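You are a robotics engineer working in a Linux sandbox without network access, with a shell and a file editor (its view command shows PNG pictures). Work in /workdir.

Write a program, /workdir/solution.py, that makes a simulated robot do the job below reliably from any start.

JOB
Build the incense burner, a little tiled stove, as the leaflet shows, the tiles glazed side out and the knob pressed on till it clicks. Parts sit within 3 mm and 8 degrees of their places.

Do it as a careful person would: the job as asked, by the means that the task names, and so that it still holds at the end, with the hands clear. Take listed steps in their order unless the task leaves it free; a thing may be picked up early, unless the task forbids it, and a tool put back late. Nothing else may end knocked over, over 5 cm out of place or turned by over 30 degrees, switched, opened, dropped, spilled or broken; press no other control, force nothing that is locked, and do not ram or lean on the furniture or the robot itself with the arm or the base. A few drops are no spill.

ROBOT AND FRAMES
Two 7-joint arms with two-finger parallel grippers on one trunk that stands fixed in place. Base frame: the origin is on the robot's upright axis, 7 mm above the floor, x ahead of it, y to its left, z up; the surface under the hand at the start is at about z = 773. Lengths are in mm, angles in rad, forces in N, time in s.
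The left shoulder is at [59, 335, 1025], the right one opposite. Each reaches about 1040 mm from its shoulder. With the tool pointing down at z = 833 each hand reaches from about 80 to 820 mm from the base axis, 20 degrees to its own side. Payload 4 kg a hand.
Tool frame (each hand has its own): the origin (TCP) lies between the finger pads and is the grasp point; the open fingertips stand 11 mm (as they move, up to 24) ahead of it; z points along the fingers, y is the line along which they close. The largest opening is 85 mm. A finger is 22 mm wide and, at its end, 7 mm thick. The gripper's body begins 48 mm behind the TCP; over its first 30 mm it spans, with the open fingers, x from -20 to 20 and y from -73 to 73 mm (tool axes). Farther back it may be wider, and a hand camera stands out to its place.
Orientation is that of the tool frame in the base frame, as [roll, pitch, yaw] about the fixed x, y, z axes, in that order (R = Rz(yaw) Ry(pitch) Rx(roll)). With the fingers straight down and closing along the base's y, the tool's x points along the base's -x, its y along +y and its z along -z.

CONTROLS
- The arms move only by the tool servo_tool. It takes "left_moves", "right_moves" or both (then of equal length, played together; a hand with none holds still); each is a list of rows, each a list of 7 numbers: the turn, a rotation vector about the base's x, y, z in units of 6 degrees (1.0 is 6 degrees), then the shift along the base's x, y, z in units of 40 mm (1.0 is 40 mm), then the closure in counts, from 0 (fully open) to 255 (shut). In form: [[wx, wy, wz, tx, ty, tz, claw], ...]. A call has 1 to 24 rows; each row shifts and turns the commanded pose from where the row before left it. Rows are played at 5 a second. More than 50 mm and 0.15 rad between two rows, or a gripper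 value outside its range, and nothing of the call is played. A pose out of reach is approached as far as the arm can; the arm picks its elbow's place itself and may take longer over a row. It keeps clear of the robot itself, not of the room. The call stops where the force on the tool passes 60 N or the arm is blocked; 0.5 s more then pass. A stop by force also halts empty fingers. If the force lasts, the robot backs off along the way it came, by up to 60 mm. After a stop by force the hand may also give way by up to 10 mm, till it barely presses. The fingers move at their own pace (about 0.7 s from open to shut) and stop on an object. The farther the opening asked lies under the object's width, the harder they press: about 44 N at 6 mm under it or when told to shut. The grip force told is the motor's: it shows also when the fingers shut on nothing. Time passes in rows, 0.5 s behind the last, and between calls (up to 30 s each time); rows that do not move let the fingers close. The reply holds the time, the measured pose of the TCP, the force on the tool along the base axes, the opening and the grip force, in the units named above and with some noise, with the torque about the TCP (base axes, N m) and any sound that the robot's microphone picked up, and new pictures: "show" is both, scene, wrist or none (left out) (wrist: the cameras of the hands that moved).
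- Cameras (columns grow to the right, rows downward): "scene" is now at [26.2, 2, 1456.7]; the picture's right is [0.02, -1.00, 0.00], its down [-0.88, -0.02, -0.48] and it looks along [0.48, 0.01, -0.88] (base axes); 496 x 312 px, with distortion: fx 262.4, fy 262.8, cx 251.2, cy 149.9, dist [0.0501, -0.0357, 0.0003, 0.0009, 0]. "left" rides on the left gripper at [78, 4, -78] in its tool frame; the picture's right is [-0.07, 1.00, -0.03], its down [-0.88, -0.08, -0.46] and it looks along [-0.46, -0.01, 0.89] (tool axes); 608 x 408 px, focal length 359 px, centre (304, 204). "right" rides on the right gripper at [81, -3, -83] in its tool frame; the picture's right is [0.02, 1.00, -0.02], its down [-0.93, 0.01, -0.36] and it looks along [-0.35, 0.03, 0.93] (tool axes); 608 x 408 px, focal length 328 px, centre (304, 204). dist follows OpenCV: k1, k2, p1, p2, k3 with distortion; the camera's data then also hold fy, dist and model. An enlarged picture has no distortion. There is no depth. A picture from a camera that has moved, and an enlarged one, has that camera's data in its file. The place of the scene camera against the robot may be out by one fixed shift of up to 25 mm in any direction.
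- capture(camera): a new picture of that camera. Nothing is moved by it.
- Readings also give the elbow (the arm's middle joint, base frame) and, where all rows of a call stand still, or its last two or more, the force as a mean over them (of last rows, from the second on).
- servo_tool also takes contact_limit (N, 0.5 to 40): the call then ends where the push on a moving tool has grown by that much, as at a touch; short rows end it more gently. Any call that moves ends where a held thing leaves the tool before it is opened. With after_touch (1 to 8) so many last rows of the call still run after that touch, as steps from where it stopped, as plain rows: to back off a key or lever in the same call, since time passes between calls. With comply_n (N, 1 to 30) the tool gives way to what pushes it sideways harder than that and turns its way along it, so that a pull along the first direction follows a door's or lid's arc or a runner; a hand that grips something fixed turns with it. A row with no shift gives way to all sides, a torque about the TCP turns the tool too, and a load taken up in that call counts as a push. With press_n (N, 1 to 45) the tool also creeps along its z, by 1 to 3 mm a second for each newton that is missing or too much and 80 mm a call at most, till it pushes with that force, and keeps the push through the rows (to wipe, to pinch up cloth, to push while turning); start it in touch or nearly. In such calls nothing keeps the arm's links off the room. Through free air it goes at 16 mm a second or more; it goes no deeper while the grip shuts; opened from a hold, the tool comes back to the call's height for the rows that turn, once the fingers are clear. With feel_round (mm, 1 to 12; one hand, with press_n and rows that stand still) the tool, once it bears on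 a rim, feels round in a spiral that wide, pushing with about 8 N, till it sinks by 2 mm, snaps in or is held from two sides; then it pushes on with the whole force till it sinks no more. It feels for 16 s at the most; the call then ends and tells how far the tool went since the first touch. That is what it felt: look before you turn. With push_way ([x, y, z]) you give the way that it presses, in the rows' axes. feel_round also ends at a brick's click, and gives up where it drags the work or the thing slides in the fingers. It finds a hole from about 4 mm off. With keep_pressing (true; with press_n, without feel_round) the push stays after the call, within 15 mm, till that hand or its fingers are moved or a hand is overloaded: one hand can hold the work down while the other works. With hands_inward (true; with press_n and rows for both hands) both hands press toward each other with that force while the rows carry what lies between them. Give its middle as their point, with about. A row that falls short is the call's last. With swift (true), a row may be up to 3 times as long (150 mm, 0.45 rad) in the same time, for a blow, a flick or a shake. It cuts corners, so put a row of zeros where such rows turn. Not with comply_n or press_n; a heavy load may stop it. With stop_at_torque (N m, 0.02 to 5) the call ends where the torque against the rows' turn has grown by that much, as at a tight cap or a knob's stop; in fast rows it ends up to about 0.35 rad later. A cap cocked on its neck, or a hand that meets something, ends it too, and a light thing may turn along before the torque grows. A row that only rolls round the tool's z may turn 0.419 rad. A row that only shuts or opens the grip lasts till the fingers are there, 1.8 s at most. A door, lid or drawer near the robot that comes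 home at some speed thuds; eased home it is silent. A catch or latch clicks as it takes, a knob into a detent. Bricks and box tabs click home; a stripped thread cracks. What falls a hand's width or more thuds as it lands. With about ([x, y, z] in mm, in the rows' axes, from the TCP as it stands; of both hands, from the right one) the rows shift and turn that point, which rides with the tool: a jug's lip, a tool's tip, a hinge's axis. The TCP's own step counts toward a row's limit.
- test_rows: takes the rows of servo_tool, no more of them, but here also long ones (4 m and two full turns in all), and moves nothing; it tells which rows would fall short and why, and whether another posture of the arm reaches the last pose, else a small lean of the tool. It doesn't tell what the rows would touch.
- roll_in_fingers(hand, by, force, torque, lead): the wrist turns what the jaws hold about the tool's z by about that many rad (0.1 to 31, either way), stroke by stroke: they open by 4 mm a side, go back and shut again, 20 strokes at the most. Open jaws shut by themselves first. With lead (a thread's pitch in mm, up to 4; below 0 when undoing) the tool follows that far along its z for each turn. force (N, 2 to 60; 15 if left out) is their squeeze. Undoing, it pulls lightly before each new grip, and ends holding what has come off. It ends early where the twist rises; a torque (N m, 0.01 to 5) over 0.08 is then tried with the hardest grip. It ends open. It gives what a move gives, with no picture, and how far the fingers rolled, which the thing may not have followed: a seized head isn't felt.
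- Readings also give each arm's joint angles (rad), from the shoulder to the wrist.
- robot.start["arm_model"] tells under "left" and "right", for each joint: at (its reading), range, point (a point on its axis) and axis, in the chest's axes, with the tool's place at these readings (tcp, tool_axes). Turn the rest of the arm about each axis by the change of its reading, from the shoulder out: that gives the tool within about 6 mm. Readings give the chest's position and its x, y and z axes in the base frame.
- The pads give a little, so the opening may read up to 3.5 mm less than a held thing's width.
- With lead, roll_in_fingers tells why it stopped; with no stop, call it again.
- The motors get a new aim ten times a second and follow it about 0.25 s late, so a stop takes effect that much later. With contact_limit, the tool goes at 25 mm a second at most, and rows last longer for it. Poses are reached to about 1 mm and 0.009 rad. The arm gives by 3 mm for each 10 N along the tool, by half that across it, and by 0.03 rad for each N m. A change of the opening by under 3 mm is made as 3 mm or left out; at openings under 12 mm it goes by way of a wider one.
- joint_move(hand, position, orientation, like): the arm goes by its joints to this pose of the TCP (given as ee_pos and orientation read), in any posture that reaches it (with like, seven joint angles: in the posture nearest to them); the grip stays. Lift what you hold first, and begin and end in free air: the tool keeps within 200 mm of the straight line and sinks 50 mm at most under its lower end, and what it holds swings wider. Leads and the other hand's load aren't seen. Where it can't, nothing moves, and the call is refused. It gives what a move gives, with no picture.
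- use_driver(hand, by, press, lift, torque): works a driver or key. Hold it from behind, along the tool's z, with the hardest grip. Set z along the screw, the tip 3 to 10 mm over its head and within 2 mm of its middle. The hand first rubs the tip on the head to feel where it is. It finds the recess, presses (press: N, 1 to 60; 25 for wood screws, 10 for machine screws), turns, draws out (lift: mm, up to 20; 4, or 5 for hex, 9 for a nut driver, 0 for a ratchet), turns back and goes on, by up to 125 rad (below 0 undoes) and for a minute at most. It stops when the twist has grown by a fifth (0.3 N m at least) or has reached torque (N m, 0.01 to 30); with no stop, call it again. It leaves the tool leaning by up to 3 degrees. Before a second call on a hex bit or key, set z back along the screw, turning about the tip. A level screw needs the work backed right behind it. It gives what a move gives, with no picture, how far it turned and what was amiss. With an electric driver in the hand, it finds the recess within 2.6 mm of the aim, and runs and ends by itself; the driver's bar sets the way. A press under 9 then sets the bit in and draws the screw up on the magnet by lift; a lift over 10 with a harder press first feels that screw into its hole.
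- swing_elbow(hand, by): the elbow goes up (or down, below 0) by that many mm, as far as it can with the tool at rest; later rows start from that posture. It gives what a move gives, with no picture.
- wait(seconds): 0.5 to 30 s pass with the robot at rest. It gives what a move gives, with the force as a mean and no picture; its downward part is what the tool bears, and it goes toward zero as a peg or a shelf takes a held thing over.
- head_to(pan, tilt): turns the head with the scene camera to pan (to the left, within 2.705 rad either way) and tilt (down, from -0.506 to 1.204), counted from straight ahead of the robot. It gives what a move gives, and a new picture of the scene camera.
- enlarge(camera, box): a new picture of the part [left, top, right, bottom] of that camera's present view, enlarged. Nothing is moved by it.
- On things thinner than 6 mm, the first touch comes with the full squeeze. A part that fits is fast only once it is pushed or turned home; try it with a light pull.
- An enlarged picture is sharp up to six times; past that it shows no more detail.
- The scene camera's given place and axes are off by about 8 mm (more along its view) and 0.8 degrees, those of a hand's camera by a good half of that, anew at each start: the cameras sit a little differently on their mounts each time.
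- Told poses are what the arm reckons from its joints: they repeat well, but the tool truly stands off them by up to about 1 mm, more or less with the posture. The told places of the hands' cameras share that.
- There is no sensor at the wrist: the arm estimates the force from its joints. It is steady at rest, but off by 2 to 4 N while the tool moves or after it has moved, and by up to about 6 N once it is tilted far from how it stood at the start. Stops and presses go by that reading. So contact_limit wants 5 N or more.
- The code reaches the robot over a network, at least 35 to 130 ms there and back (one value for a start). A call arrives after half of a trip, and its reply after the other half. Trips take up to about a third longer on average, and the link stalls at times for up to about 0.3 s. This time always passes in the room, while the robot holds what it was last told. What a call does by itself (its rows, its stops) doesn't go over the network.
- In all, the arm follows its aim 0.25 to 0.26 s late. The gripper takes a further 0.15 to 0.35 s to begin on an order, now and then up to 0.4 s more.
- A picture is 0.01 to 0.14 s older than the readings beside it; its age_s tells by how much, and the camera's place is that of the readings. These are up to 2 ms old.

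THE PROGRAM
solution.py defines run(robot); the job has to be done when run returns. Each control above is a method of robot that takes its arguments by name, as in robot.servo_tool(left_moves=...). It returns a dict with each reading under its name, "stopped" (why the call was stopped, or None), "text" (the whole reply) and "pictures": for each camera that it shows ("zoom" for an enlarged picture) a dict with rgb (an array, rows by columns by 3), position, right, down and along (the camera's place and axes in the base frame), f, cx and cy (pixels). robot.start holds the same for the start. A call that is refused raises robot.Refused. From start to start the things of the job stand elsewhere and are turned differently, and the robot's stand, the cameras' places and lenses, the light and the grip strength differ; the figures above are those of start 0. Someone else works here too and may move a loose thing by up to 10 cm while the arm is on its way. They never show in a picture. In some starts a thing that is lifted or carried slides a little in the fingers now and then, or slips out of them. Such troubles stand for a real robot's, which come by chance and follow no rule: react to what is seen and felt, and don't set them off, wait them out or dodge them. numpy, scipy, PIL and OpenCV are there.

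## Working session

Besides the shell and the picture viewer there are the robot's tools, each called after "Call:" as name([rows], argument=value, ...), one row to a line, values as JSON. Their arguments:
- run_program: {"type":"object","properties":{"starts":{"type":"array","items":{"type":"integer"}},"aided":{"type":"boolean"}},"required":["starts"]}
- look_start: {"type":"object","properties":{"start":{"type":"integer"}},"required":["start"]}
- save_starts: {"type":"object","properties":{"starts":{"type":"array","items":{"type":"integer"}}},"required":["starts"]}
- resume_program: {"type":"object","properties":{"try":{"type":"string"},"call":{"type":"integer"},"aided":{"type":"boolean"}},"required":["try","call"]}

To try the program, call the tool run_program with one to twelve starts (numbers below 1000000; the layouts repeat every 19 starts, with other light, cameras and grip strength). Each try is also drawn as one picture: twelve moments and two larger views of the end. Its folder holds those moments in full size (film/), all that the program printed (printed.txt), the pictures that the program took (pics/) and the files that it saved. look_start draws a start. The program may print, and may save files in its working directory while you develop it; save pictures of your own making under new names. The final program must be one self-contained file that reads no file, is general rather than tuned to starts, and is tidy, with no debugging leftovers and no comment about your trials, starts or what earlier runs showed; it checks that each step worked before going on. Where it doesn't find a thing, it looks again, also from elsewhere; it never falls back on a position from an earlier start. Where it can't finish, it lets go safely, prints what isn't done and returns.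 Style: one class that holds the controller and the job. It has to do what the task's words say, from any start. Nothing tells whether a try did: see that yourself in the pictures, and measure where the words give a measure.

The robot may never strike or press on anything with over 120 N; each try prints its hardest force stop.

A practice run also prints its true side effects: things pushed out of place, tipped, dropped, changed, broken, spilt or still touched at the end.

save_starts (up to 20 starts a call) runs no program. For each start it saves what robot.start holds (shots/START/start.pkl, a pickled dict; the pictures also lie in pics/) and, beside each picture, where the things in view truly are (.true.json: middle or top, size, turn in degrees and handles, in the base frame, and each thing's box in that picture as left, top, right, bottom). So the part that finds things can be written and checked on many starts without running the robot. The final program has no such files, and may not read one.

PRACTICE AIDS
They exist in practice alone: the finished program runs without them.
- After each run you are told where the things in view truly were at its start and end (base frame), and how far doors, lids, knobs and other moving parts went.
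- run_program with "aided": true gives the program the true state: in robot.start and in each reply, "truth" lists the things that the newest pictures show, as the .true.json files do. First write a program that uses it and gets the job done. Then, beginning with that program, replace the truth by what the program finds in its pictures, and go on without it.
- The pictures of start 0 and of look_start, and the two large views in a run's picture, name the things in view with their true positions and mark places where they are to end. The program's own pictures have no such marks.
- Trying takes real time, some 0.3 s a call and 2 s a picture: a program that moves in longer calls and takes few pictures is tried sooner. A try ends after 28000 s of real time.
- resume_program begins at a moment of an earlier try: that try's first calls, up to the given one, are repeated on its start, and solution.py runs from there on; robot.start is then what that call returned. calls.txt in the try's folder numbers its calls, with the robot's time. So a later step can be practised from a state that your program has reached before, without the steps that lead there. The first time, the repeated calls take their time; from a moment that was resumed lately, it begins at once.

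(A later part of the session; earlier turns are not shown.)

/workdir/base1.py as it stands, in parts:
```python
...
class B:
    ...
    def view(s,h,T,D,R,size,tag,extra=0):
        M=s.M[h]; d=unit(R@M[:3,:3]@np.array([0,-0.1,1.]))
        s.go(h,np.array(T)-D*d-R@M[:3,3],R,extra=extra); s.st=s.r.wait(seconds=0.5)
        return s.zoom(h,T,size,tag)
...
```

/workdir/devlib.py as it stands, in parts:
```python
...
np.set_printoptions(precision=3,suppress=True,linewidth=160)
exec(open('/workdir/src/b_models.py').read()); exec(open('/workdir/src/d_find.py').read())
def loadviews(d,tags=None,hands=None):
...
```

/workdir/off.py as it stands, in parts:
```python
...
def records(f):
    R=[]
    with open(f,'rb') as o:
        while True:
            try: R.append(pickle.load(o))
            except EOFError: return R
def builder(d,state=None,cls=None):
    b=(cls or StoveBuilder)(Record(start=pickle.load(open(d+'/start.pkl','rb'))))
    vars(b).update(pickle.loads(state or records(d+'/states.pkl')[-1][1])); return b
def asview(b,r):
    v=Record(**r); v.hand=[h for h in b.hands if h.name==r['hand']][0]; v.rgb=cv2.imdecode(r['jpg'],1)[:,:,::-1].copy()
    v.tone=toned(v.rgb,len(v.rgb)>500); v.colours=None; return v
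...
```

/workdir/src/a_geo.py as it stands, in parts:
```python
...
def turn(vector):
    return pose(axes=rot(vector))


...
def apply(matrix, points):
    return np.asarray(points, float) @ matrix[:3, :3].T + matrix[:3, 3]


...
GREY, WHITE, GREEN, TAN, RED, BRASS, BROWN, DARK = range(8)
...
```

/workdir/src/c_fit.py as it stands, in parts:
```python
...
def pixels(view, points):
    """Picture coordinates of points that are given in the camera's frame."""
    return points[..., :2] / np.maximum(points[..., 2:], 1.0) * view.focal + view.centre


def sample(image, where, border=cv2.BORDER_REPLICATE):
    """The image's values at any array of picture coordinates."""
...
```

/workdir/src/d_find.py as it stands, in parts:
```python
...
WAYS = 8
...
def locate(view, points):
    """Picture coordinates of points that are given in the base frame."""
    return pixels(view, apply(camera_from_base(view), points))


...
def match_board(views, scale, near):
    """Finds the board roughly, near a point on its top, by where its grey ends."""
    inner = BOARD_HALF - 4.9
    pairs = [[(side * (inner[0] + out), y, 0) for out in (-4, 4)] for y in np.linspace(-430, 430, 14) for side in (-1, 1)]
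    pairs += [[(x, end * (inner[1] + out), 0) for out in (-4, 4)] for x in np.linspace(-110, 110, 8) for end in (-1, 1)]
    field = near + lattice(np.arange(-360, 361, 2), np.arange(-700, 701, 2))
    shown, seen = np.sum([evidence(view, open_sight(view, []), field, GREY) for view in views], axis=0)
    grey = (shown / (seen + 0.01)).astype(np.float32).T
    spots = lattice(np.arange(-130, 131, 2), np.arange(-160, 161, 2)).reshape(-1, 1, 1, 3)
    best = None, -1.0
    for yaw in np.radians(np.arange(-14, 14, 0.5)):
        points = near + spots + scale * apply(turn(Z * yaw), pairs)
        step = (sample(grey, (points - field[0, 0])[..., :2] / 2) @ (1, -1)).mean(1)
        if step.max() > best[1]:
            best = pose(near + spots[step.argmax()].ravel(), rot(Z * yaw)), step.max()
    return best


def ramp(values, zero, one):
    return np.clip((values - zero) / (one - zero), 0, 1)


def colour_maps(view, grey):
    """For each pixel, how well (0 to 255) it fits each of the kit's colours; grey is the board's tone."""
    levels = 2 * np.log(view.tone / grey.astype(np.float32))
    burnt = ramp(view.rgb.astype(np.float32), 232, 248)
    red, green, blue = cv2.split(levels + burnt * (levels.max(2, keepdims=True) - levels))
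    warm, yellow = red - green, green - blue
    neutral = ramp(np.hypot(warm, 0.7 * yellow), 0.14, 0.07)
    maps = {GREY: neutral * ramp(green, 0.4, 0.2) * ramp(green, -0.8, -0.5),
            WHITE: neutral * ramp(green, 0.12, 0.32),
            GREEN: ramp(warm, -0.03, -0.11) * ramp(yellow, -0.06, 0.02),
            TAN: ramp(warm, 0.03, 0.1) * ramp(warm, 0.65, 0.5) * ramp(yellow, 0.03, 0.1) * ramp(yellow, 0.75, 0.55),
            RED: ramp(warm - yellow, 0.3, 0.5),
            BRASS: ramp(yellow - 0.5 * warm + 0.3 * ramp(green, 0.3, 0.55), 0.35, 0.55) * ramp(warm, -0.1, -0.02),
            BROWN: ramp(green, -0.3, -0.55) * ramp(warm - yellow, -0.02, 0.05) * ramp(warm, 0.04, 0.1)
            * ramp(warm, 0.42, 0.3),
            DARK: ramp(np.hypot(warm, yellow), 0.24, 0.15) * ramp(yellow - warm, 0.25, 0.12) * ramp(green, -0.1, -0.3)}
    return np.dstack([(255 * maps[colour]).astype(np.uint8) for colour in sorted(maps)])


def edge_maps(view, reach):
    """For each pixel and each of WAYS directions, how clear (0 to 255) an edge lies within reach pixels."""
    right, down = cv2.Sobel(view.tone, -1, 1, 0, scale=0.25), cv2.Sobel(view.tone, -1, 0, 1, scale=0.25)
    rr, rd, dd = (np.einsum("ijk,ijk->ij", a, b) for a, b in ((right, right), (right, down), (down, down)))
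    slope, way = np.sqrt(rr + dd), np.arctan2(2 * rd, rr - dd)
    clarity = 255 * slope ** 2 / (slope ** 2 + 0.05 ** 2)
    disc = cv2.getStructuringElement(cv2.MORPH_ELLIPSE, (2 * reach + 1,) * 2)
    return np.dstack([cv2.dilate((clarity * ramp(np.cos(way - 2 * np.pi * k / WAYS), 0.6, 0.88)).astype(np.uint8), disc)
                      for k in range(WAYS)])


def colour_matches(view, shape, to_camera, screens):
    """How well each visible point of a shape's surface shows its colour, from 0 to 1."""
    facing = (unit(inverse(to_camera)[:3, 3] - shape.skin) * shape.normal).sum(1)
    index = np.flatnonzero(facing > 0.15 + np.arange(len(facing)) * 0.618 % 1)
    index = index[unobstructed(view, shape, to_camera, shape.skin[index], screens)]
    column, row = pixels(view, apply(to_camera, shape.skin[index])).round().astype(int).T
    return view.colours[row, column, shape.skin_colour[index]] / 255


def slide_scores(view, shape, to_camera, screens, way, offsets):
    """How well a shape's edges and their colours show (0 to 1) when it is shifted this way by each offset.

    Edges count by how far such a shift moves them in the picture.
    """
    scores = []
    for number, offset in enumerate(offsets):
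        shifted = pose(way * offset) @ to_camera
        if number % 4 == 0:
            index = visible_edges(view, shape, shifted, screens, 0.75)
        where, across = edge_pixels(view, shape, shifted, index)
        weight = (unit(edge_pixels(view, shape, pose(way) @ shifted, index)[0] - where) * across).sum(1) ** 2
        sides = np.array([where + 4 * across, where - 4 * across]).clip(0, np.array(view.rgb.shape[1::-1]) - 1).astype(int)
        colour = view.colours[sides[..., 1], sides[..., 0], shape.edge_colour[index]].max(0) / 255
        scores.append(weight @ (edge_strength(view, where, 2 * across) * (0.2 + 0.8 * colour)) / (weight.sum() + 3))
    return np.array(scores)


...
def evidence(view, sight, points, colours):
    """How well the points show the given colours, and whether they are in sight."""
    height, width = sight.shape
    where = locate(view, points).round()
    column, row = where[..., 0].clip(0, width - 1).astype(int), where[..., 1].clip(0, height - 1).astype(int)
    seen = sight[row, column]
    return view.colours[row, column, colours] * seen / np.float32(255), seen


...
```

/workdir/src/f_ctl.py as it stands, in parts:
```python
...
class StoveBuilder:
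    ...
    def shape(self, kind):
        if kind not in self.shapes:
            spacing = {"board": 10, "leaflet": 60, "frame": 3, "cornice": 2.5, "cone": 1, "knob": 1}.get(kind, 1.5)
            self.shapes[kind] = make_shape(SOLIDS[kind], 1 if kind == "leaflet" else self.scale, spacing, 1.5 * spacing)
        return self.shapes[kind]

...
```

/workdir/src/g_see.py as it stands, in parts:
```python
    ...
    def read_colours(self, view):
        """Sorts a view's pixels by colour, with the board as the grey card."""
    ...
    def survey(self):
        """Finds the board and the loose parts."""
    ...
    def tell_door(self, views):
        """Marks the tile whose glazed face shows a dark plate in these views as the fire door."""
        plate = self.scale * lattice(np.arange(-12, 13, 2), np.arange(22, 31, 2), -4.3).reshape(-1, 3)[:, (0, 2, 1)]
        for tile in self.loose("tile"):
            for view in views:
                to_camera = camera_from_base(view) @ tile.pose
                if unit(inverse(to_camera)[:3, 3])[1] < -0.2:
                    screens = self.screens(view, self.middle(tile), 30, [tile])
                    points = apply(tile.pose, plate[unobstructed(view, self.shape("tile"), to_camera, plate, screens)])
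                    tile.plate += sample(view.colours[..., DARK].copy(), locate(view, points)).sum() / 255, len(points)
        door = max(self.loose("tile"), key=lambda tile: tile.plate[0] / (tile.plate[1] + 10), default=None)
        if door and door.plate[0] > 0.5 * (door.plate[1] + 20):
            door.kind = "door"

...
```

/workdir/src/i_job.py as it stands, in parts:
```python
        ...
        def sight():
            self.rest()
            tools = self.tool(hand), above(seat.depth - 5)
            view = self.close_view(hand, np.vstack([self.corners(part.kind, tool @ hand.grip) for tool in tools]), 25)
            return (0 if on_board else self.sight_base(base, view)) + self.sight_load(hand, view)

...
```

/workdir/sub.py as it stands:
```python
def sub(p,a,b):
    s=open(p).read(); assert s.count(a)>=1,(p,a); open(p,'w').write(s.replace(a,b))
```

```bash
cd /workdir; cat > t25.py <<'E'
from off import *
import resource
def rss(): return resource.getrusage(resource.RUSAGE_SELF).ru_maxrss//1024
d='runs/'+sys.argv[1]; R=[r for r in records(d+'/views.pkl') if r['tag']=='survey']; b=builder(d,R[0]['state'])
print(rss())
def sweep():
    V=[]
    for r in R: V.append(asview(b,r)); b.read_colours(V[-1])
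    print('views',rss()); return V
b.sweep=sweep; f=b.search
def search(k,*a,**kw):
    t=time.time(); r=f(k,*a,**kw); print(k,rss(),'%.1fs'%(time.time()-t),[round(x.quality,2) for x in r]); return r
b.search=search
b.survey()
E
python t25.py 013_start7
```

```text
104
views 498
cornice 585 5.2s [np.float64(0.78)]
dome 585 13.6s [np.float64(0.59)]
bench 585 3.6s [np.float64(0.69), np.float64(0.64)]
dish 585 1.7s [np.float64(0.74)]
tile 585 8.4s [np.float64(0.79), np.float64(0.77), np.float64(0.76), np.float64(0.75), np.float64(0.65), np.float64(0.64), np.float64(0.63), np.float64(0.62), np.float64(0.61), np.float64(0.58), np.float64(0.58), np.float64(0.57)]
cone 585 7.6s [np.float64(0.69)]
knob 585 1.8s [np.float64(0.64)]
```

```bash
cd /workdir; cp -r src tmp/src_013; python - <<'E'
from sub import sub
p='src/d_find.py'
sub(p,'''    """For each pixel, how well (0 to 255) it fits each of the kit's colours; grey is the board's tone."""
    levels = 2 * np.log(view.tone / grey.astype(np.float32))
    burnt = ramp(view.rgb.astype(np.float32), 232, 248)''','''    """For every other pixel, how well (0 to 255) it fits each of the kit's colours; grey is the board's tone."""
    levels = 2 * np.log(view.tone[::2, ::2] / grey.astype(np.float32))
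    burnt = ramp(view.rgb[::2, ::2].astype(np.float32), 232, 248)''')
sub(p,'''    """For each pixel and each of WAYS directions''','''    """For every other pixel and each of WAYS directions''')
sub(p,'''                      for k in range(WAYS)])
''','''                      for k in range(WAYS)])[::2, ::2]


def look_up(view, where, layers):
    """The values (0 to 1) of a view's colour and edge maps at these picture coordinates."""
    height, width = view.colours.shape[:2]
    column, row = np.moveaxis((where / 2).round().clip(0, (width - 1, height - 1)).astype(np.int16), -1, 0)
    return view.colours[row, column, layers] / np.float32(255)
''')
sub(p,'''    column, row = pixels(view, apply(to_camera, shape.skin[index])).round().astype(int).T
    return view.colours[row, column, shape.skin_colour[index]] / 255
''','''    return look_up(view, pixels(view, apply(to_camera, shape.skin[index])), shape.skin_colour[index])
''')
sub(p,'''        sides = np.array([where + 4 * across, where - 4 * across]).clip(0, np.array(view.rgb.shape[1::-1]) - 1).astype(int)
        colour = view.colours[sides[..., 1], sides[..., 0], shape.edge_colour[index]].max(0) / 255
''','''        colour = look_up(view, np.array([where + 4 * across, where - 4 * across]), shape.edge_colour[index]).max(0)
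''')
sub(p,'''    where = locate(view, points).round()
    column, row = where[..., 0].clip(0, width - 1).astype(int), where[..., 1].clip(0, height - 1).astype(int)
    seen = sight[row, column]
    return view.colours[row, column, colours] * seen / np.float32(255), seen
''','''    where = locate(view, points)
    seen = sight[where[..., 1].clip(0, height - 1).astype(int), where[..., 0].clip(0, width - 1).astype(int)]
    return look_up(view, where, colours) * seen, seen
''')
sub(p,'''        points = near + spots + scale * apply(turn(Z * yaw), pairs)
        step = (sample(grey, (points - field[0, 0])[..., :2] / 2) @ (1, -1)).mean(1)
''','''        points = near - field[0, 0] + scale * apply(turn(Z * yaw), pairs)
        step = sum(sample(grey, (spots + pair)[..., :2] / 2) @ (1, -1) for pair in points) / len(pairs)
''')
sub(p,"np.arange(-160, 161, 2)).reshape(-1, 1, 1, 3)","np.arange(-160, 161, 2)).reshape(-1, 1, 3)")
sub('src/g_see.py','''sample(view.colours[..., DARK].copy(), locate(view, points)).sum() / 255, len(points)''','''look_up(view, locate(view, points), DARK).sum(), len(points)''')
E
sed -i 's/round(x.quality,2)/float(round(x.quality,2))/' t25.py; python t25.py 013_start7
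```

```text
104
views 354
cornice 354 5.6s [0.78]
dome 387 15.0s [0.59]
bench 387 4.0s [0.69, 0.64]
dish 387 1.8s [0.74]
tile 387 8.2s [0.79, 0.76, 0.76, 0.75, 0.66, 0.64, 0.63, 0.61, 0.61, 0.59, 0.58, 0.57]
cone 387 8.0s [0.69]
knob 387 1.8s [0.64]
```

```bash
cd /workdir; wc -l src/*.py; cat src/f_ctl.py src/h_plan.py
```

```text
  170 src/a_geo.py
  162 src/b_models.py
  120 src/c_fit.py
  206 src/d_find.py
   40 src/e_arm.py
  253 src/f_ctl.py
  271 src/g_see.py
  111 src/h_plan.py
  192 src/i_job.py
 1525 total

# How high a part is lifted, and how far the tool may lean.
LIFT, MOST_LEAN = 60.0, 1.1
# The sideways offsets at which a part is offered to its seat, one after the other.
FEELING = [(0, 0), (0, 0), (0.8, 0), (-0.8, 0), (0, 1), (0, -1), (1.6, 0), (-1.6, 0)]


class Setback(Exception):
    """A step did not work; the job looks again and has another go."""


class StoveBuilder:
    """The controller of both arms, and the job."""

    def __init__(self, robot):
        self.robot = robot
        self.readings = robot.start
        self.hands = []
        for name, side in (("left", 1), ("right", -1)):
            picture = robot.start["pictures"][name]
            shoulder = np.add(robot.start["chest position"], robot.start["arm_model"][name]["point"][1])
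            hand = Record(name=name, side=side, shoulder=shoulder, claw=0, load=None, grip=None, width=0.0, parked=False,
                          pads=np.zeros(3), grey=None, focal=picture["f"], size=np.array(picture["rgb"].shape[1::-1]))
            hand.aim = self.tool(hand)
            hand.told_mount = hand.mount = inverse(hand.aim) @ self.camera_pose(picture)
            self.hands.append(hand)
        self.scale = 1.0
        self.shapes = {}
        self.things, self.missing, self.seats = [], [], []
        self.frame = self.board = None
        self.stove_in_doubt = False

    # ------------------------------------------------------------ readings and rows

    def tool(self, hand):
        angles = self.readings[hand.name + "_orientation"]
        return pose(self.readings[hand.name + "_ee_pos"], Rotation.from_euler("xyz", angles).as_matrix())

    def gap(self, hand):
        return self.readings[hand.name + "_finger_gap"]

    def joints(self, hand):
        return np.array(self.readings[hand.name + "_joint angles"])

    def holds(self, hand, width):
        return -4.5 < self.gap(hand) - width < 3 and self.readings[hand.name + "_grip_force"] > 5

    def mind_load(self, hand):
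        """Notes it if the load has left the fingers."""
        if hand.load and not self.holds(hand, hand.width):
            part, hand.load = hand.load, None
            self.lose(part, self.tool(hand)[:3, 3])
            raise Setback(f"the {part.kind} slipped from the {hand.name} hand")

    def play(self, hand, path, gap=None, **options):
        """Sends a path as rows. Returns why it was stopped, or None."""
        if gap is not None:
            hand.claw = int(np.clip(round(255 * (1 - gap / 85)), 0, 255))
        hand.parked = False
        for first in range(0, len(path), 24):
            poses = [hand.aim] + path[first:first + 24]
            rows = [np.r_[rotvec(b @ inverse(a)) / np.radians(6), (b - a)[:3, 3] / 40].tolist() + [hand.claw]
                    for a, b in zip(poses, poses[1:])]
            self.readings = self.robot.servo_tool(**{hand.name + "_moves": rows}, **options)
            tool, hand.aim = self.tool(hand), poses[-1]
            if self.readings["stopped"] or "press_n" in options:
                way = tool[:3, 2] if "press_n" in options else unit((poses[-1] - poses[0])[:3, 3])
                hand.aim = pose(way * (way @ (tool - hand.aim)[:3, 3])) @ hand.aim
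            astray = norm((tool - hand.aim)[:3, 3]) > 6 or norm(rotvec(tool @ inverse(hand.aim))) > 0.05
            if astray:
                hand.aim = tool
            self.mind_load(hand)
            if self.readings["stopped"] or astray:
                return self.readings["stopped"] or "the arm fell short"
        return None

    def glide(self, hand, goal, step=42.0, **options):
        return self.play(hand, straight_path(hand.aim, goal, step=step), **options)

    def shift(self, hand, by, step=42.0, **options):
        return self.glide(hand, pose(by) @ hand.aim, step, **options)

    def settle(self, hand, goal, tolerance):
        """Goes gently to a near goal, and corrects if the readings are off by more than the tolerance."""
        for share in (0.7, 0.6, 0.5):
            tool = self.tool(hand)
            hand.aim = nudged(hand.aim, share * np.r_[(tool - hand.aim)[:3, 3], rotvec(tool @ inverse(hand.aim))])
            if self.glide(hand, goal, 10, contact_limit=8):
                raise Setback(f"something is in the {hand.name} hand's way")
            if norm((self.tool(hand) - goal)[:3, 3] * (1, 1, 0.6)) < tolerance:
                break

    def set_gap(self, hand, gap):
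        self.play(hand, [hand.aim], gap)

    def rest(self, seconds=0.5):
        self.readings = self.robot.wait(seconds=seconds)

    # ------------------------------------------------------------ keeping clear of things

    def shape(self, kind):
        if kind not in self.shapes:
            spacing = {"board": 10, "leaflet": 60, "frame": 3, "cornice": 2.5, "cone": 1, "knob": 1}.get(kind, 1.5)
            self.shapes[kind] = make_shape(SOLIDS[kind], 1 if kind == "leaflet" else self.scale, spacing, 1.5 * spacing)
        return self.shapes[kind]

    def add_thing(self, kind, place):
        thing = Record(kind=kind, pose=place, built=kind == "frame", misses=[], plate=np.zeros(2))
        self.things.append(thing)
        return thing

    def loose(self, *kinds):
        return [thing for thing in self.things if thing.kind in kinds and not thing.built]

    def middle(self, thing):
        return apply(thing.pose, self.shape(thing.kind).middle)

    def others(self, *apart_from):
        return [thing for thing in self.things if not any(thing is other for other in apart_from)]

    def distances(self, points, apart_from=(), enough=30.0):
        """How far the points stay from the table and from each thing near them, up to enough."""
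        found = [points[:, 2].min() - self.board.pose[2, 3] + BOARD_THICKNESS if self.board else enough]
        low, high = points.min(0), points.max(0)
        for thing in self.others(*apart_from):
            shape, middle = self.shape(thing.kind), self.middle(thing)
            if norm(middle - middle.clip(low, high)) < shape.radius + enough:
                local = apply(inverse(thing.pose), points)
                near = ((local > shape.low - enough) & (local < shape.high + enough)).all(1)
                if near.any():
                    found.append(depths(shape, local[near]).min())
        return np.minimum(found, enough)

    def clearance(self, points, apart_from=()):
        return self.distances(points, apart_from).min()

    def outline(self, hand):
        """Points all over the hand and its load, in the tool frame."""
        points = hand_model(round(self.gap(hand))).points
        if hand.load:
            shape = self.shape(hand.load.kind)
            points = np.vstack([points, apply(hand.grip, np.vstack([shape.corners[::3], shape.skin[::6]]))])
        return points

    def reachable(self, hand, tool, margin=0.0):
        room, last_joint = posture(hand.shoulder, tool)
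        return room > margin and abs(last_joint) < 2.95

    def can_follow(self, hand, path):
        """Whether the arm stays within its limits all along a path."""
        room, last_joint = np.array([posture(hand.shoulder, tool) for tool in [hand.aim] + path]).T
        last_joint = np.unwrap(np.r_[-hand.side * self.joints(hand)[6], last_joint])[1:]
        return room.min() > min(room[0], 0) - 4 and abs(last_joint).max() < max(3.1, abs(last_joint[0]) + 0.1)

    def route(self, hand, goal, gap=None):
        """The lowest clear path that goes up, across and down to the goal."""
        start, points = hand.aim, self.outline(hand)
        if gap is not None:
            points = np.vstack([points, hand_model(round(gap)).fingers.edge])

        def room(tool):
            return self.clearance(apply(tool, points), [hand.load])

        needed = min(18, room(start) - 2, room(goal) - 2)
        lowest = min(start[2, 3], goal[2, 3])
        for bow, height in product((0, 90, -90), lowest + np.r_[0:100:20, 100:301:40]):
            corners = [pose(Z * max(height - tool[2, 3], 0)) @ tool for tool in (start, goal)]
            for extra_spin in (0, -2 * np.pi, 2 * np.pi):
                across = straight_path(*corners, extra_spin, step=42 if bow == 0 else 25)
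                if bow and len(across) < 12:
                    continue
                across = [pose(X * bow * np.sin(np.pi * (k + 1) / len(across))) @ tool for k, tool in enumerate(across)]
                up = straight_path(start, corners[0]) if height > start[2, 3] else []
                down = straight_path(corners[1], goal) if height > goal[2, 3] else []
                path = up + across + down
                if self.can_follow(hand, path) and all(room(b) > needed and room((a + b) / 2) > needed
                                                       for a, b in zip([start] + path, path)):
                    return path
        raise Setback(f"no clear way for the {hand.name} hand")

    def travel(self, hand, goal, gap=None):
        """Takes the hand through free air to the goal, with the other hand out of its way."""
        for other in self.hands:
            if self.wound_up(hand, 1.7) if other is hand else not other.parked:
                self.park(other)
        self.follow(hand, goal, gap)

    def follow(self, hand, goal, gap=None):
        stopped = self.play(hand, self.route(hand, goal, gap), gap)
        if stopped:
            raise Setback(f"the {hand.name} hand did not arrive: {stopped}")

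    def wound_up(self, hand, limit):
        return max(abs(self.joints(hand)[[2, 4]])) > limit or self.joints(hand)[5] < 0

    def park(self, hand):
        """Takes the hand out to its own side, and there unwinds the arm if it needs it."""
        place = pose(hand.shoulder + (330, 200 * hand.side, 30), tool_axes(1.3 * hand.side))
        self.follow(hand, place)
        if self.wound_up(hand, 1.2):
            self.readings = self.robot.joint_move(hand=hand.name, position=place[:3, 3].tolist(),
                                                  orientation=Rotation.from_matrix(place[:3, :3]).as_euler("xyz").tolist(),
                                                  like=[-0.55 * hand.side, 0.2, 0, 1.6, 0, 1.3, 2.4])
            hand.aim = self.tool(hand)
        hand.parked = True

    # ------------------------------------------------------------ taking pictures

    @staticmethod
    def camera_pose(picture):
        axes = np.c_[picture["right"], picture["down"], picture["along"]]
        return pose(picture["position"], Rotation.from_matrix(axes).as_matrix())

    def enlarged(self, hand, low, high):
        window = np.r_[low, high].round().astype(int).tolist()
        return self.robot.enlarge(camera=hand.name, box=window)["pictures"]["zoom"]

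    def as_view(self, hand, picture, rgb):
        return Record(hand=hand, rgb=rgb, focal=picture["f"], centre=np.array([picture["cx"], picture["cy"]]) - 0.5,
                      tool=self.camera_pose(picture) @ inverse(hand.told_mount), gap=self.gap(hand), colours=None,
                      tone=toned(rgb, rgb.shape != picture["rgb"].shape))

    def wide_view(self, hand, fine=False):
        """All that the hand's camera sees; a fine view is pieced together from four enlargements."""
        count = 2 if fine else 1
        part = hand.size / count
        pieces = [[self.enlarged(hand, part * (i, j), part * (i + 1, j + 1)) for i in range(count)] for j in range(count)]
        return self.as_view(hand, pieces[0][0], np.vstack([np.hstack([p["rgb"] for p in row]) for row in pieces]))

    def close_view(self, hand, points, margin=10.0):
        """An enlargement that shows these points, and margin mm around them."""
        seen = apply(inverse(self.tool(hand) @ hand.mount), points)
        where = pixels(Record(focal=hand.focal, centre=hand.size / 2), seen)
        extent = np.ptp(where, axis=0) + 2 * margin * hand.focal / max(seen[:, 2].mean(), 50)
        half = hand.size / 2 * np.clip((extent / hand.size).max(), 0.2, 1)
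        middle = np.clip((where.min(0) + where.max(0)) / 2, half, hand.size - half)
        picture = self.enlarged(hand, middle - half, middle + half)
        return self.as_view(hand, picture, picture["rgb"])

    def face(self, hand, target, distance, spin, pitch=0.0, roll=0.0):
        """Points the hand's camera at the target, as nearly with this attitude as the arm can."""
        sight = unit(hand.mount[:3, :3] @ (0, -0.12, 1))
        points = self.outline(hand)
        changes = product((0, -0.4, 0.4, -0.9, 0.9), *[(0, -0.15, 0.15, -0.3, 0.3, -0.5, 0.5)] * 2, (0, -0.15, 0.2, 0.5))
        for a, b, c, farther in sorted(changes, key=lambda change: norm(np.multiply(change, (0.5, 1, 1, 1.5)))):
            axes = tool_axes(spin + a, pitch + b, roll + c)
            tool = pose(target - axes @ (hand.mount[:3, 3] + sight * distance * (1 + farther)), axes)
            if self.reachable(hand, tool, 20) and self.clearance(apply(tool, points), [hand.load]) > 25:
                self.travel(hand, tool, None if hand.load else 85)
                self.rest()
                return
        raise Setback(f"the {hand.name} hand finds no place to look from")


    # ------------------------------------------------------------ choosing how to move a part

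    def levelled(self, kind, place):
        """The pose with a barely measurable tilt taken out, and a tipped round part spun till its y is level."""
        shape, axes = self.shape(kind), place[:3, :3]
        up = max(np.vstack([axes.T, -axes.T]), key=lambda axis: axis[2])
        if norm(up[:2]) * shape.radius < 2:
            axes = shortest_turn(up, Z) @ axes
        if kind not in PERIODS and norm(axes[:2, 2]) > 0.01:
            axes = axes @ rot(Z * heading(-axes[2]))
        return pose(apply(place, shape.middle), axes) @ pose(-shape.middle)

    def grasps(self, kind):
        """The ways to hold a part, as tool poses in its own frame, the best liked first."""
        grasps, flips = [], (0, np.pi) if PERIODS.get(kind) == 2 * np.pi else (0,)
        for closing, width, point, inset, pitches, cost in HOLDS[kind]:
            for flip, pitch in product(flips, np.unique(np.outer((-1, 1), pitches))):
                axes, span = rot(closing) @ tool_axes(flip, pitch), width * self.scale
                local = pose(self.scale * np.array(point) + axes[:, 2] * (inset * self.scale - fingertip(span)), axes)
                grasps.append(Record(local=local, width=span, cost=cost + 3 * min(abs(pitch), 0.42)))
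        return sorted(grasps, key=lambda grasp: grasp.cost)

    def strain(self, hand, tool, lift, most_lean):
        """A cost for leaning, most of all off the board, and for nearing the arm's limits up to lift mm higher."""
        lean = np.arccos(np.clip(-tool[2, 2], -1, 1))
        if lean > most_lean:
            return np.inf
        rooms, last_joints = np.array([posture(hand.shoulder, pose(Z * up) @ tool) for up in (0, lift)]).T
        if rooms.min() < 0 or abs(last_joints).max() > 2.85:
            return np.inf
        beyond = abs(apply(inverse(self.board.pose) @ tool, [(0, 0, 0), -100 * Z])[:, :2]) - self.scale * BOARD_HALF
        overhang = max(0, norm(beyond[1].clip(0)) - norm(beyond[0].clip(0)))
        return 2 * lean ** 2 + overhang / 25 + 2 * ramp(rooms.min(), 25, 0) + 2 * ramp(abs(last_joints).max(), 2.2, 2.85)

    def stance(self, hand, part, place, grasp, lift, most_lean, budget=np.inf, slack=0.0):
        """The best tool pose and finger opening for this grasp on a part at this place, if any is within the budget."""
        spins = np.arange(0, 2 * np.pi - 0.1, PERIODS.get(part.kind, np.pi / 12))
        places = [place @ turn(Z * spin) for spin in spins]
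        strains = [self.strain(hand, spun @ grasp.local, lift, most_lean) for spun in places]
        best = None
        for strain, spun in sorted(zip(strains, places), key=lambda pair: pair[0]):
            tool = spun @ grasp.local
            for margin, cost in ((6, strain), (4, strain + 0.5), (2.5, strain + 1.5)):
                cost += 3 * abs(tool[2, 1])
                if cost < budget:
                    gap = round(grasp.width + 2 * margin)
                    rooms = self.distances(apply(tool, hand_model(gap).points), [part], 8 - slack) + slack
                    cost += (4 / rooms - 0.5).sum() if rooms.min() > 0.3 else np.inf
                if cost < budget:
                    best, budget = Record(cost=cost, place=spun, tool=tool, gap=gap), cost
        return best

    def plan(self, parts, seats, lying=None, budget=40.0):
        """The cheapest way to bring one of the parts to one of the seats in one grasp, or None.

        With lying, the part is taken to lie there instead of where it is. With a choice of parts
        the hand farther from the seat goes first, to leave the other one's for where it cannot reach.
        """
        best = None
        for grasp, hand in product(self.grasps(parts[0].kind), self.hands):
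            cost = grasp.cost + 0.3 * (len(parts) > 1 and hand is self.nearer_hand(self.seat_pose(seats[0])[:3, 3]))
            ends = [(seat.cost + end.cost, seat) for seat in seats if cost + seat.cost < budget
                    if (end := self.stance(hand, parts[0], self.seat_pose(seat), grasp, seat.depth + 30, seat.lean,
                                           budget - cost - seat.cost))]
            end_cost, seat = min(ends, key=lambda end: end[0], default=(np.inf, None))
            for part in parts if seat else ():
                place = self.levelled(part.kind, part.pose if lying is None else lying)
                if start := self.stance(hand, part, place, grasp, LIFT, MOST_LEAN, budget - cost - end_cost):
                    budget = cost + end_cost + start.cost
                    best = Record(hand=hand, part=part, grasp=grasp, start=start, seat=seat, cost=budget)
        return best

    def seat_pose(self, seat):
        return self.base_of(seat).pose @ seat.local

    def base_of(self, seat):
        return next(thing for thing in self.things if thing.kind == seat.base)

    def spots(self, part, near, up=Z, room=15):
        """Free places on the board, as seats, where a part can be stood with this side up; the nearest first."""
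        shape = self.shape(part.kind)
        steps = np.linspace(-1, 1, 19) * (shape.radius + room)
        disc = lattice(steps, steps, 6).reshape(-1, 3)
        disc = disc[norm(disc[:, :2], axis=1) <= steps[-1]]
        points = lattice(*(np.arange(-half, half, 28) for half in self.scale * BOARD_HALF - shape.radius - 15)).reshape(-1, 3)
        for point in sorted(points, key=lambda point: norm(apply(self.board.pose, point) - near) - point[0] / 2):
            if self.clearance(apply(self.board.pose, point + disc), [part]) > 5:
                for yaw in np.arange(0, PERIODS.get(part.kind, 1) if up[2] == 1 else 2 * np.pi, np.pi / 2):
                    local = pose(point - Z * (shape.corners @ up).min(), rot(Z * yaw) @ shortest_turn(up, Z))
                    yield Record(name="free spot", base="board", local=local, depth=0.0, lean=MOST_LEAN, cost=0.0)

    def stopovers(self, part, seat):
        """Free spots from which the part, stood upright, can be taken to its seat."""
        for number, spot in enumerate(islice(self.spots(part, (self.middle(part) + self.frame.pose[:3, 3]) / 2), 100)):
            if onward := self.plan([part], [seat], self.seat_pose(spot), 12):
                spot.cost = onward.cost + 0.05 * number
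                yield spot

    def detour(self, parts, seat):
        """A plan that stands a part where it can be taken to its seat, or else brings it into the open as it lies."""
        for part in sorted(parts, key=lambda part: -part.pose[2, 2]):
            stopovers = self.stopovers(part, seat)
            for count in (4, 8, 8):
                if (spots := list(islice(stopovers, count))) and (plan := self.plan([part], spots, budget=20)):
                    return plan
            up = max((X, -X, Y, -Y, Z), key=lambda side: side @ self.levelled(part.kind, part.pose)[2, :3])
            spots = list(islice(self.spots(part, self.frame.pose[:3, 3], up, 40), 16))
            if spots and (plan := self.plan([part], spots)):
                return plan
        raise Setback(f"no hand can take the {parts[0].kind} as it lies")
```

```bash
cd /workdir; cat src/i_job.py; cat dev_tail.py exp.py mk.sh
```

```text
    # ------------------------------------------------------------ taking a part and putting it down

    def corners(self, kind, place):
        return apply(place, self.shape(kind).corners)

    def check(self, hand, part):
        """Measures a part below the hand, and gives it up for lost if it is not there."""
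        self.rest()
        view = self.close_view(hand, self.corners(part.kind, part.pose), 15)
        fit = self.measure(part.kind, part.pose, [view], [part], RESTING)
        if fit.quality < 0.42 or norm(fit.values[:3]) > 4:
            self.lose(part, self.middle(part))
            raise Setback(f"the {part.kind} is not where it should be")
        part.pose = fit.pose

    def pick(self, plan):
        """Looks at the part from close by, takes it and lifts it."""
        hand, part, grasp, start = plan.hand, plan.part, plan.grasp, plan.start
        part.pose = start.place
        self.travel(hand, start.tool @ pose(-LIFT * Z), start.gap)
        self.check(hand, part)
        self.settle(hand, part.pose @ grasp.local, 1.0)
        self.set_gap(hand, grasp.width - 4 if part.kind == "cone" else 0)
        if not self.holds(hand, grasp.width):
            self.let_go(hand, start.gap, LIFT)
            self.lose(part, self.middle(part))
            raise Setback(f"the fingers missed the {part.kind}")
        grip = inverse(self.tool(hand)) @ part.pose
        grip[1, 3] = inverse(grasp.local)[1, 3]
        hand.load, hand.grip, hand.width = part, grip, grasp.width
        self.shift(hand, LIFT * Z, 15)

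    def let_go(self, hand, gap, rise, place=None):
        """Takes off any push, opens the fingers and rises; the load stays at this place."""
        if hand.load:
            hand.load.pose, hand.load = place, None
        self.play(hand, [pose(Z * (self.tool(hand) - hand.aim)[2, 3]) @ hand.aim])
        self.set_gap(hand, gap)
        self.shift(hand, rise * Z, 15)

    def sight_load(self, hand, view):
        """Measures how the load sits in the fingers, where it may have slid. Returns by how much that changed."""
        part, camera, place = hand.load, camera_from_base(view), view.tool @ hand.grip
        shape, slides = self.shape(part.kind), np.arange(-8, 16, 0.4)
        self.read_colours(view)
        screens = self.screens(view, apply(place, shape.middle), shape.radius + 15, [part])
        scores = slide_scores(view, shape, camera @ place, screens, -camera[:3, 2], slides)
        slide = slides[np.argmax(scores * np.where(abs(slides) < 1.9, 1.3, 1))]
        start = pose(-Z * slide * (abs(slide) > 1.3)) @ place
        fit = self.measure(part.kind, start, [view], [part], HELD, (1.5, 1, 0.7, 0.5), view.tool[:3, :3])
        if fit.quality < 0.35:
            fit = self.improve(fit, [view], [part], 0.55)
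        hand.grip = inverse(view.tool) @ (fit.pose if fit.quality > 0.35 else place)
        return norm((fit.pose - place)[:3, 3])

    def sight_base(self, base, view):
        """Measures the thing that takes the load. Returns by how much its place changed."""
        fit = self.measure(base.kind, self.levelled(base.kind, base.pose), [view], [base], LEVEL)
        if fit.share < 0.5:
            self.stove_in_doubt = True
            raise Setback(f"the {base.kind} is not where it was")
        if base is self.frame:
            self.move_stove(fit.pose)
        base.pose = fit.pose
        return norm(fit.values[:3])

    def aim_load(self, hand, seat, budget=np.inf):
        grasp = Record(local=inverse(hand.grip), width=hand.width)
        return self.stance(hand, hand.load, self.seat_pose(seat), grasp, seat.depth + 20, seat.lean + 0.1, budget, slack=1.5)

    def put(self, hand, seat):
        """Lines the load up with a seat by sight, lowers it in by touch and lets go."""
        part, base, end = hand.load, self.base_of(seat), self.aim_load(hand, seat)
        if not end:
            raise Setback(f"the {part.kind} cannot reach its place as it is held")
        local, on_board = inverse(base.pose) @ end.place, base is self.board

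        def above(height, aside=(0, 0)):
            tool = base.pose @ local @ inverse(hand.grip)
            return pose(rot(Z * heading(tool[:3, 0])) @ np.r_[aside, height]) @ tool

        def height():
            return (self.tool(hand) - above(0))[2, 3]

        def sight():
            self.rest()
            tools = self.tool(hand), above(seat.depth - 5)
            view = self.close_view(hand, np.vstack([self.corners(part.kind, tool @ hand.grip) for tool in tools]), 25)
            return (0 if on_board else self.sight_base(base, view)) + self.sight_load(hand, view)

        self.travel(hand, above(seat.depth + 22))
        for aside in FEELING:
            if sight() > 2.5:
                self.settle(hand, above(seat.depth + 10), 2)
                sight()
            self.settle(hand, above(seat.depth + 3, aside), 2 if on_board else 0.5)
            self.shift(hand, -(height() + (12 if on_board else 4)) * Z, 2, contact_limit=7)
            if height() < (12 if on_board else seat.depth - 1.5 if part.kind == "knob" else 2.2):
                break
            self.shift(hand, (seat.depth + 12 - height()) * Z, 10)
        else:
            raise Setback(f"the {part.kind} does not go into its place")
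        if part.kind == "knob" and not on_board:
            self.press_home(hand)
        self.let_go(hand, end.gap, max(LIFT, seat.depth), base.pose @ local)
        self.check(hand, part)

    def press_home(self, hand):
        for force in (15, 28, 42):
            self.play(hand, [hand.aim] * 10, press_n=force, push_way=[0, 0, -1])
            if "click" in self.readings["text"]:
                return

    # ------------------------------------------------------------ the job

    def note_seated(self, seat):
        """Marks the seat as done if a part has been seen to sit in it."""
        for part in self.loose(seat.kind):
            error = inverse(self.seat_pose(seat)) @ part.pose
            yaw = wrap(heading(error[:3, 0]), PERIODS[part.kind]) if part.kind in PERIODS else 0
            if norm(error[:3, 3]) < 2.8 and np.hypot(norm(error[:2, 2]), yaw) < 0.13:
                part.built = seat.done = True
        return seat.done

    def fill(self, seat):
        """Moves a part to this seat, by way of free spots where it needs a new grasp."""
        if seat.kind == "door":
            self.seek_door()
        for entry in self.missing:
            if entry.near is not None or entry.kind == seat.kind and not self.loose(seat.kind):
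                self.find_again(entry, self.seat_pose(seat))
        for _ in range(4):
            if self.note_seated(seat):
                break
            if not (parts := self.loose(seat.kind)):
                raise Setback(f"no {seat.kind} is in sight")
            plan = self.plan(parts, [seat]) or self.detour(parts, seat)
            self.pick(plan)
            self.put(plan.hand, plan.seat)

    def recover(self):
        """After a setback: lifts the hands clear, finds the stove if need be, and stands any load on the board."""
        self.rest()
        for hand in self.hands:
            for _ in range(5):
                if self.clearance(apply(self.tool(hand), self.outline(hand)), [hand.load]) < 15:
                    self.shift(hand, 30 * Z, 15)
        for hand in self.hands:
            if hand.load:
                if self.stove_in_doubt:
                    self.find_stove(hand)
                for spot in self.spots(hand.load, self.tool(hand)[:3, 3]):
                    if self.aim_load(hand, spot, 12):
                        self.put(hand, spot)
                        break

    def prepare(self):
        """Gets to know the scene, and lists the seats at the kit's size."""
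        if not self.board:
            self.calibrate()
        self.survey()
        self.seats = [Record(name=name, kind=kind, base=base, local=pose(self.scale * np.array(place), rot(Z * yaw)),
                             depth=self.scale * depth, lean=0.45, cost=0.0, done=False)
                      for name, kind, base, place, yaw, depth in seat_list()]

    def persist(self, step, done, tries=5):
        """Has goes at a step until it is done."""
        for number in range(tries):
            try:
                if number:
                    self.recover()
                step()
            except (Setback, self.robot.Refused) as setback:
                print(setback)
            if done():
                return True
        return False

    def build(self):
        if self.persist(self.prepare, lambda: self.seats, 3):
            for seat in self.seats:
                if not self.persist(partial(self.fill, seat), lambda: seat.done):
                    break
        for hand in self.hands:
            self.persist(partial(self.park, hand), lambda: hand.parked, 3)
        undone = [seat.name for seat in self.seats if not seat.done] if self.seats else ["everything"]
        print("Not done: " + ", ".join(undone) if undone else "The incense burner is built.")


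def run(robot):
    StoveBuilder(robot).build()

import pickle,time,traceback,copy
LOG=open('log.txt','w')
def say(*a): print(*a,file=LOG,flush=True)
np.set_printoptions(precision=2,suppress=True,linewidth=220)
class Counting:
    def __init__(s,r): s.r=r; s.n=0; s.start=r.start; s.Refused=r.Refused
    def __getattr__(s,k):
        f=getattr(s.r,k)
        def g(**a):
            s.n+=1
            return f(**a)
        return g
def brief(a):
    if isinstance(a,np.ndarray) and a.shape==(4,4): return f'{a[:3,3]} z{a[:3,2]} y{np.degrees(heading(a[:3,0])):.1f}'
    if isinstance(a,Record):
        d=vars(a)
        if 'grasp' in d: return f'<plan {a.hand.name} {brief(a.part)} to {a.seat.name} cost {a.cost:.1f} w{a.grasp.width:.1f} gap{a.start.gap} {brief(a.grasp.local)}>'
        if 'quality' in d: return f"<fit {a.kind} q{a.quality:.2f} s{a.share:.2f} c{a.colour:.2f} n{a.count:.0f} v{a.values} {brief(a.pose)}>"
        return '<'+' '.join(str(d[k]) for k in ('name','kind') if k in d)+(' '+brief(d['pose']) if 'pose' in d else '')+'>'
    if isinstance(a,(list,tuple)): return '['+', '.join(brief(x) for x in a[:14])+']'
    if isinstance(a,float): return f'{a:.2f}'
    return str(a)[:200]
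class Dev(StoveBuilder):
    tag=''; nv=0; depth=0
    def as_view(self,hand,picture,rgb):
        v=super().as_view(hand,picture,rgb)
        d={k:x for k,x in vars(v).items() if k not in('tone','hand','rgb')}
        d.update(jpg=cv2.imencode('.jpg',rgb[:,:,::-1],[cv2.IMWRITE_JPEG_QUALITY,97,cv2.IMWRITE_JPEG_SAMPLING_FACTOR,cv2.IMWRITE_JPEG_SAMPLING_FACTOR_444])[1],hand=hand.name,tag=self.tag,mount=hand.mount,state=self.state(),n=self.nv)
        with open('views.pkl','ab') as f: pickle.dump(d,f)
        say(' '*self.depth,'view',self.nv,self.tag); self.nv+=1
        return v
    def state(self):
        return pickle.dumps({k:({a:b for a,b in v.items() if a not in('pictures','truth')} if k=='readings' else v) for k,v in vars(self).items() if k not in('robot','shapes','depth','tag','nv')})
    def play(self,hand,path,gap=None,**o):
        try: r=super().play(hand,path,gap,**o)
        finally:
            T=self.tool(hand); s=self.readings; h=hand.name
            extra={k:v for k,v in s.items() if not k.startswith(('left','right','chest','head')) and k not in('text','pictures','time_s','truth') and v is not None}
            say(' '*self.depth,'.',h[0],f'#{self.robot.n}',len(path),path[-1][:3,3],'err',(T-path[-1])[:3,3],'F',s[h+'_contact_force'],'gap',s[h+'_finger_gap'],s[h+'_grip_force'],'q',np.array(s[h+'_joint angles']).round(1),'t',s['time_s'],o or '',extra or '')
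            if 'press_n' in o: say(s['text'])
        return r
def traced(name,quiet=False):
    f=getattr(StoveBuilder,name)
    def g(self,*a,**k):
        old=self.tag
        if name in('measure','improve') and old in('search','improve'): return f(self,*a,**k)
        if name in SAVE:
            with open('states.pkl','ab') as o: pickle.dump((self.robot.n,self.state()),o)
        if not quiet: say(' '*self.depth+name,f'#{self.robot.n}',*[brief(x) for x in a])
        self.depth+=1; self.tag=name; t=time.process_time()
        try: r=f(self,*a,**k)
        except Setback as e:
            say(' '*self.depth+'!!',name,e); raise
        finally: self.depth-=1; self.tag=old
        if r is not None: say(' '*self.depth+'=',name,brief(r),'%.1fs'%(time.process_time()-t))
        return r
    setattr(Dev,name,g)
SAVE=['fill']
for n in 'spot_frame calibrate survey seek_door find_again find_stove lose fill pick put recover detour sight_load'.split():
    if hasattr(StoveBuilder,n): traced(n)
for n in 'search measure improve'.split():
    if hasattr(StoveBuilder,n): traced(n,True)
def run(robot):
    b=Dev(Counting(robot))
    pickle.dump({k:v for k,v in robot.start.items()},open('start.pkl','wb'))
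    try: b.build()
    except Exception: say(traceback.format_exc()); print('CRASH',traceback.format_exc()[-300:])
    with open('states.pkl','ab') as o: pickle.dump((b.robot.n,b.state()),o)
cat src/*.py dev_tail.py exp.py > solution.py; python -m py_compile solution.py
```

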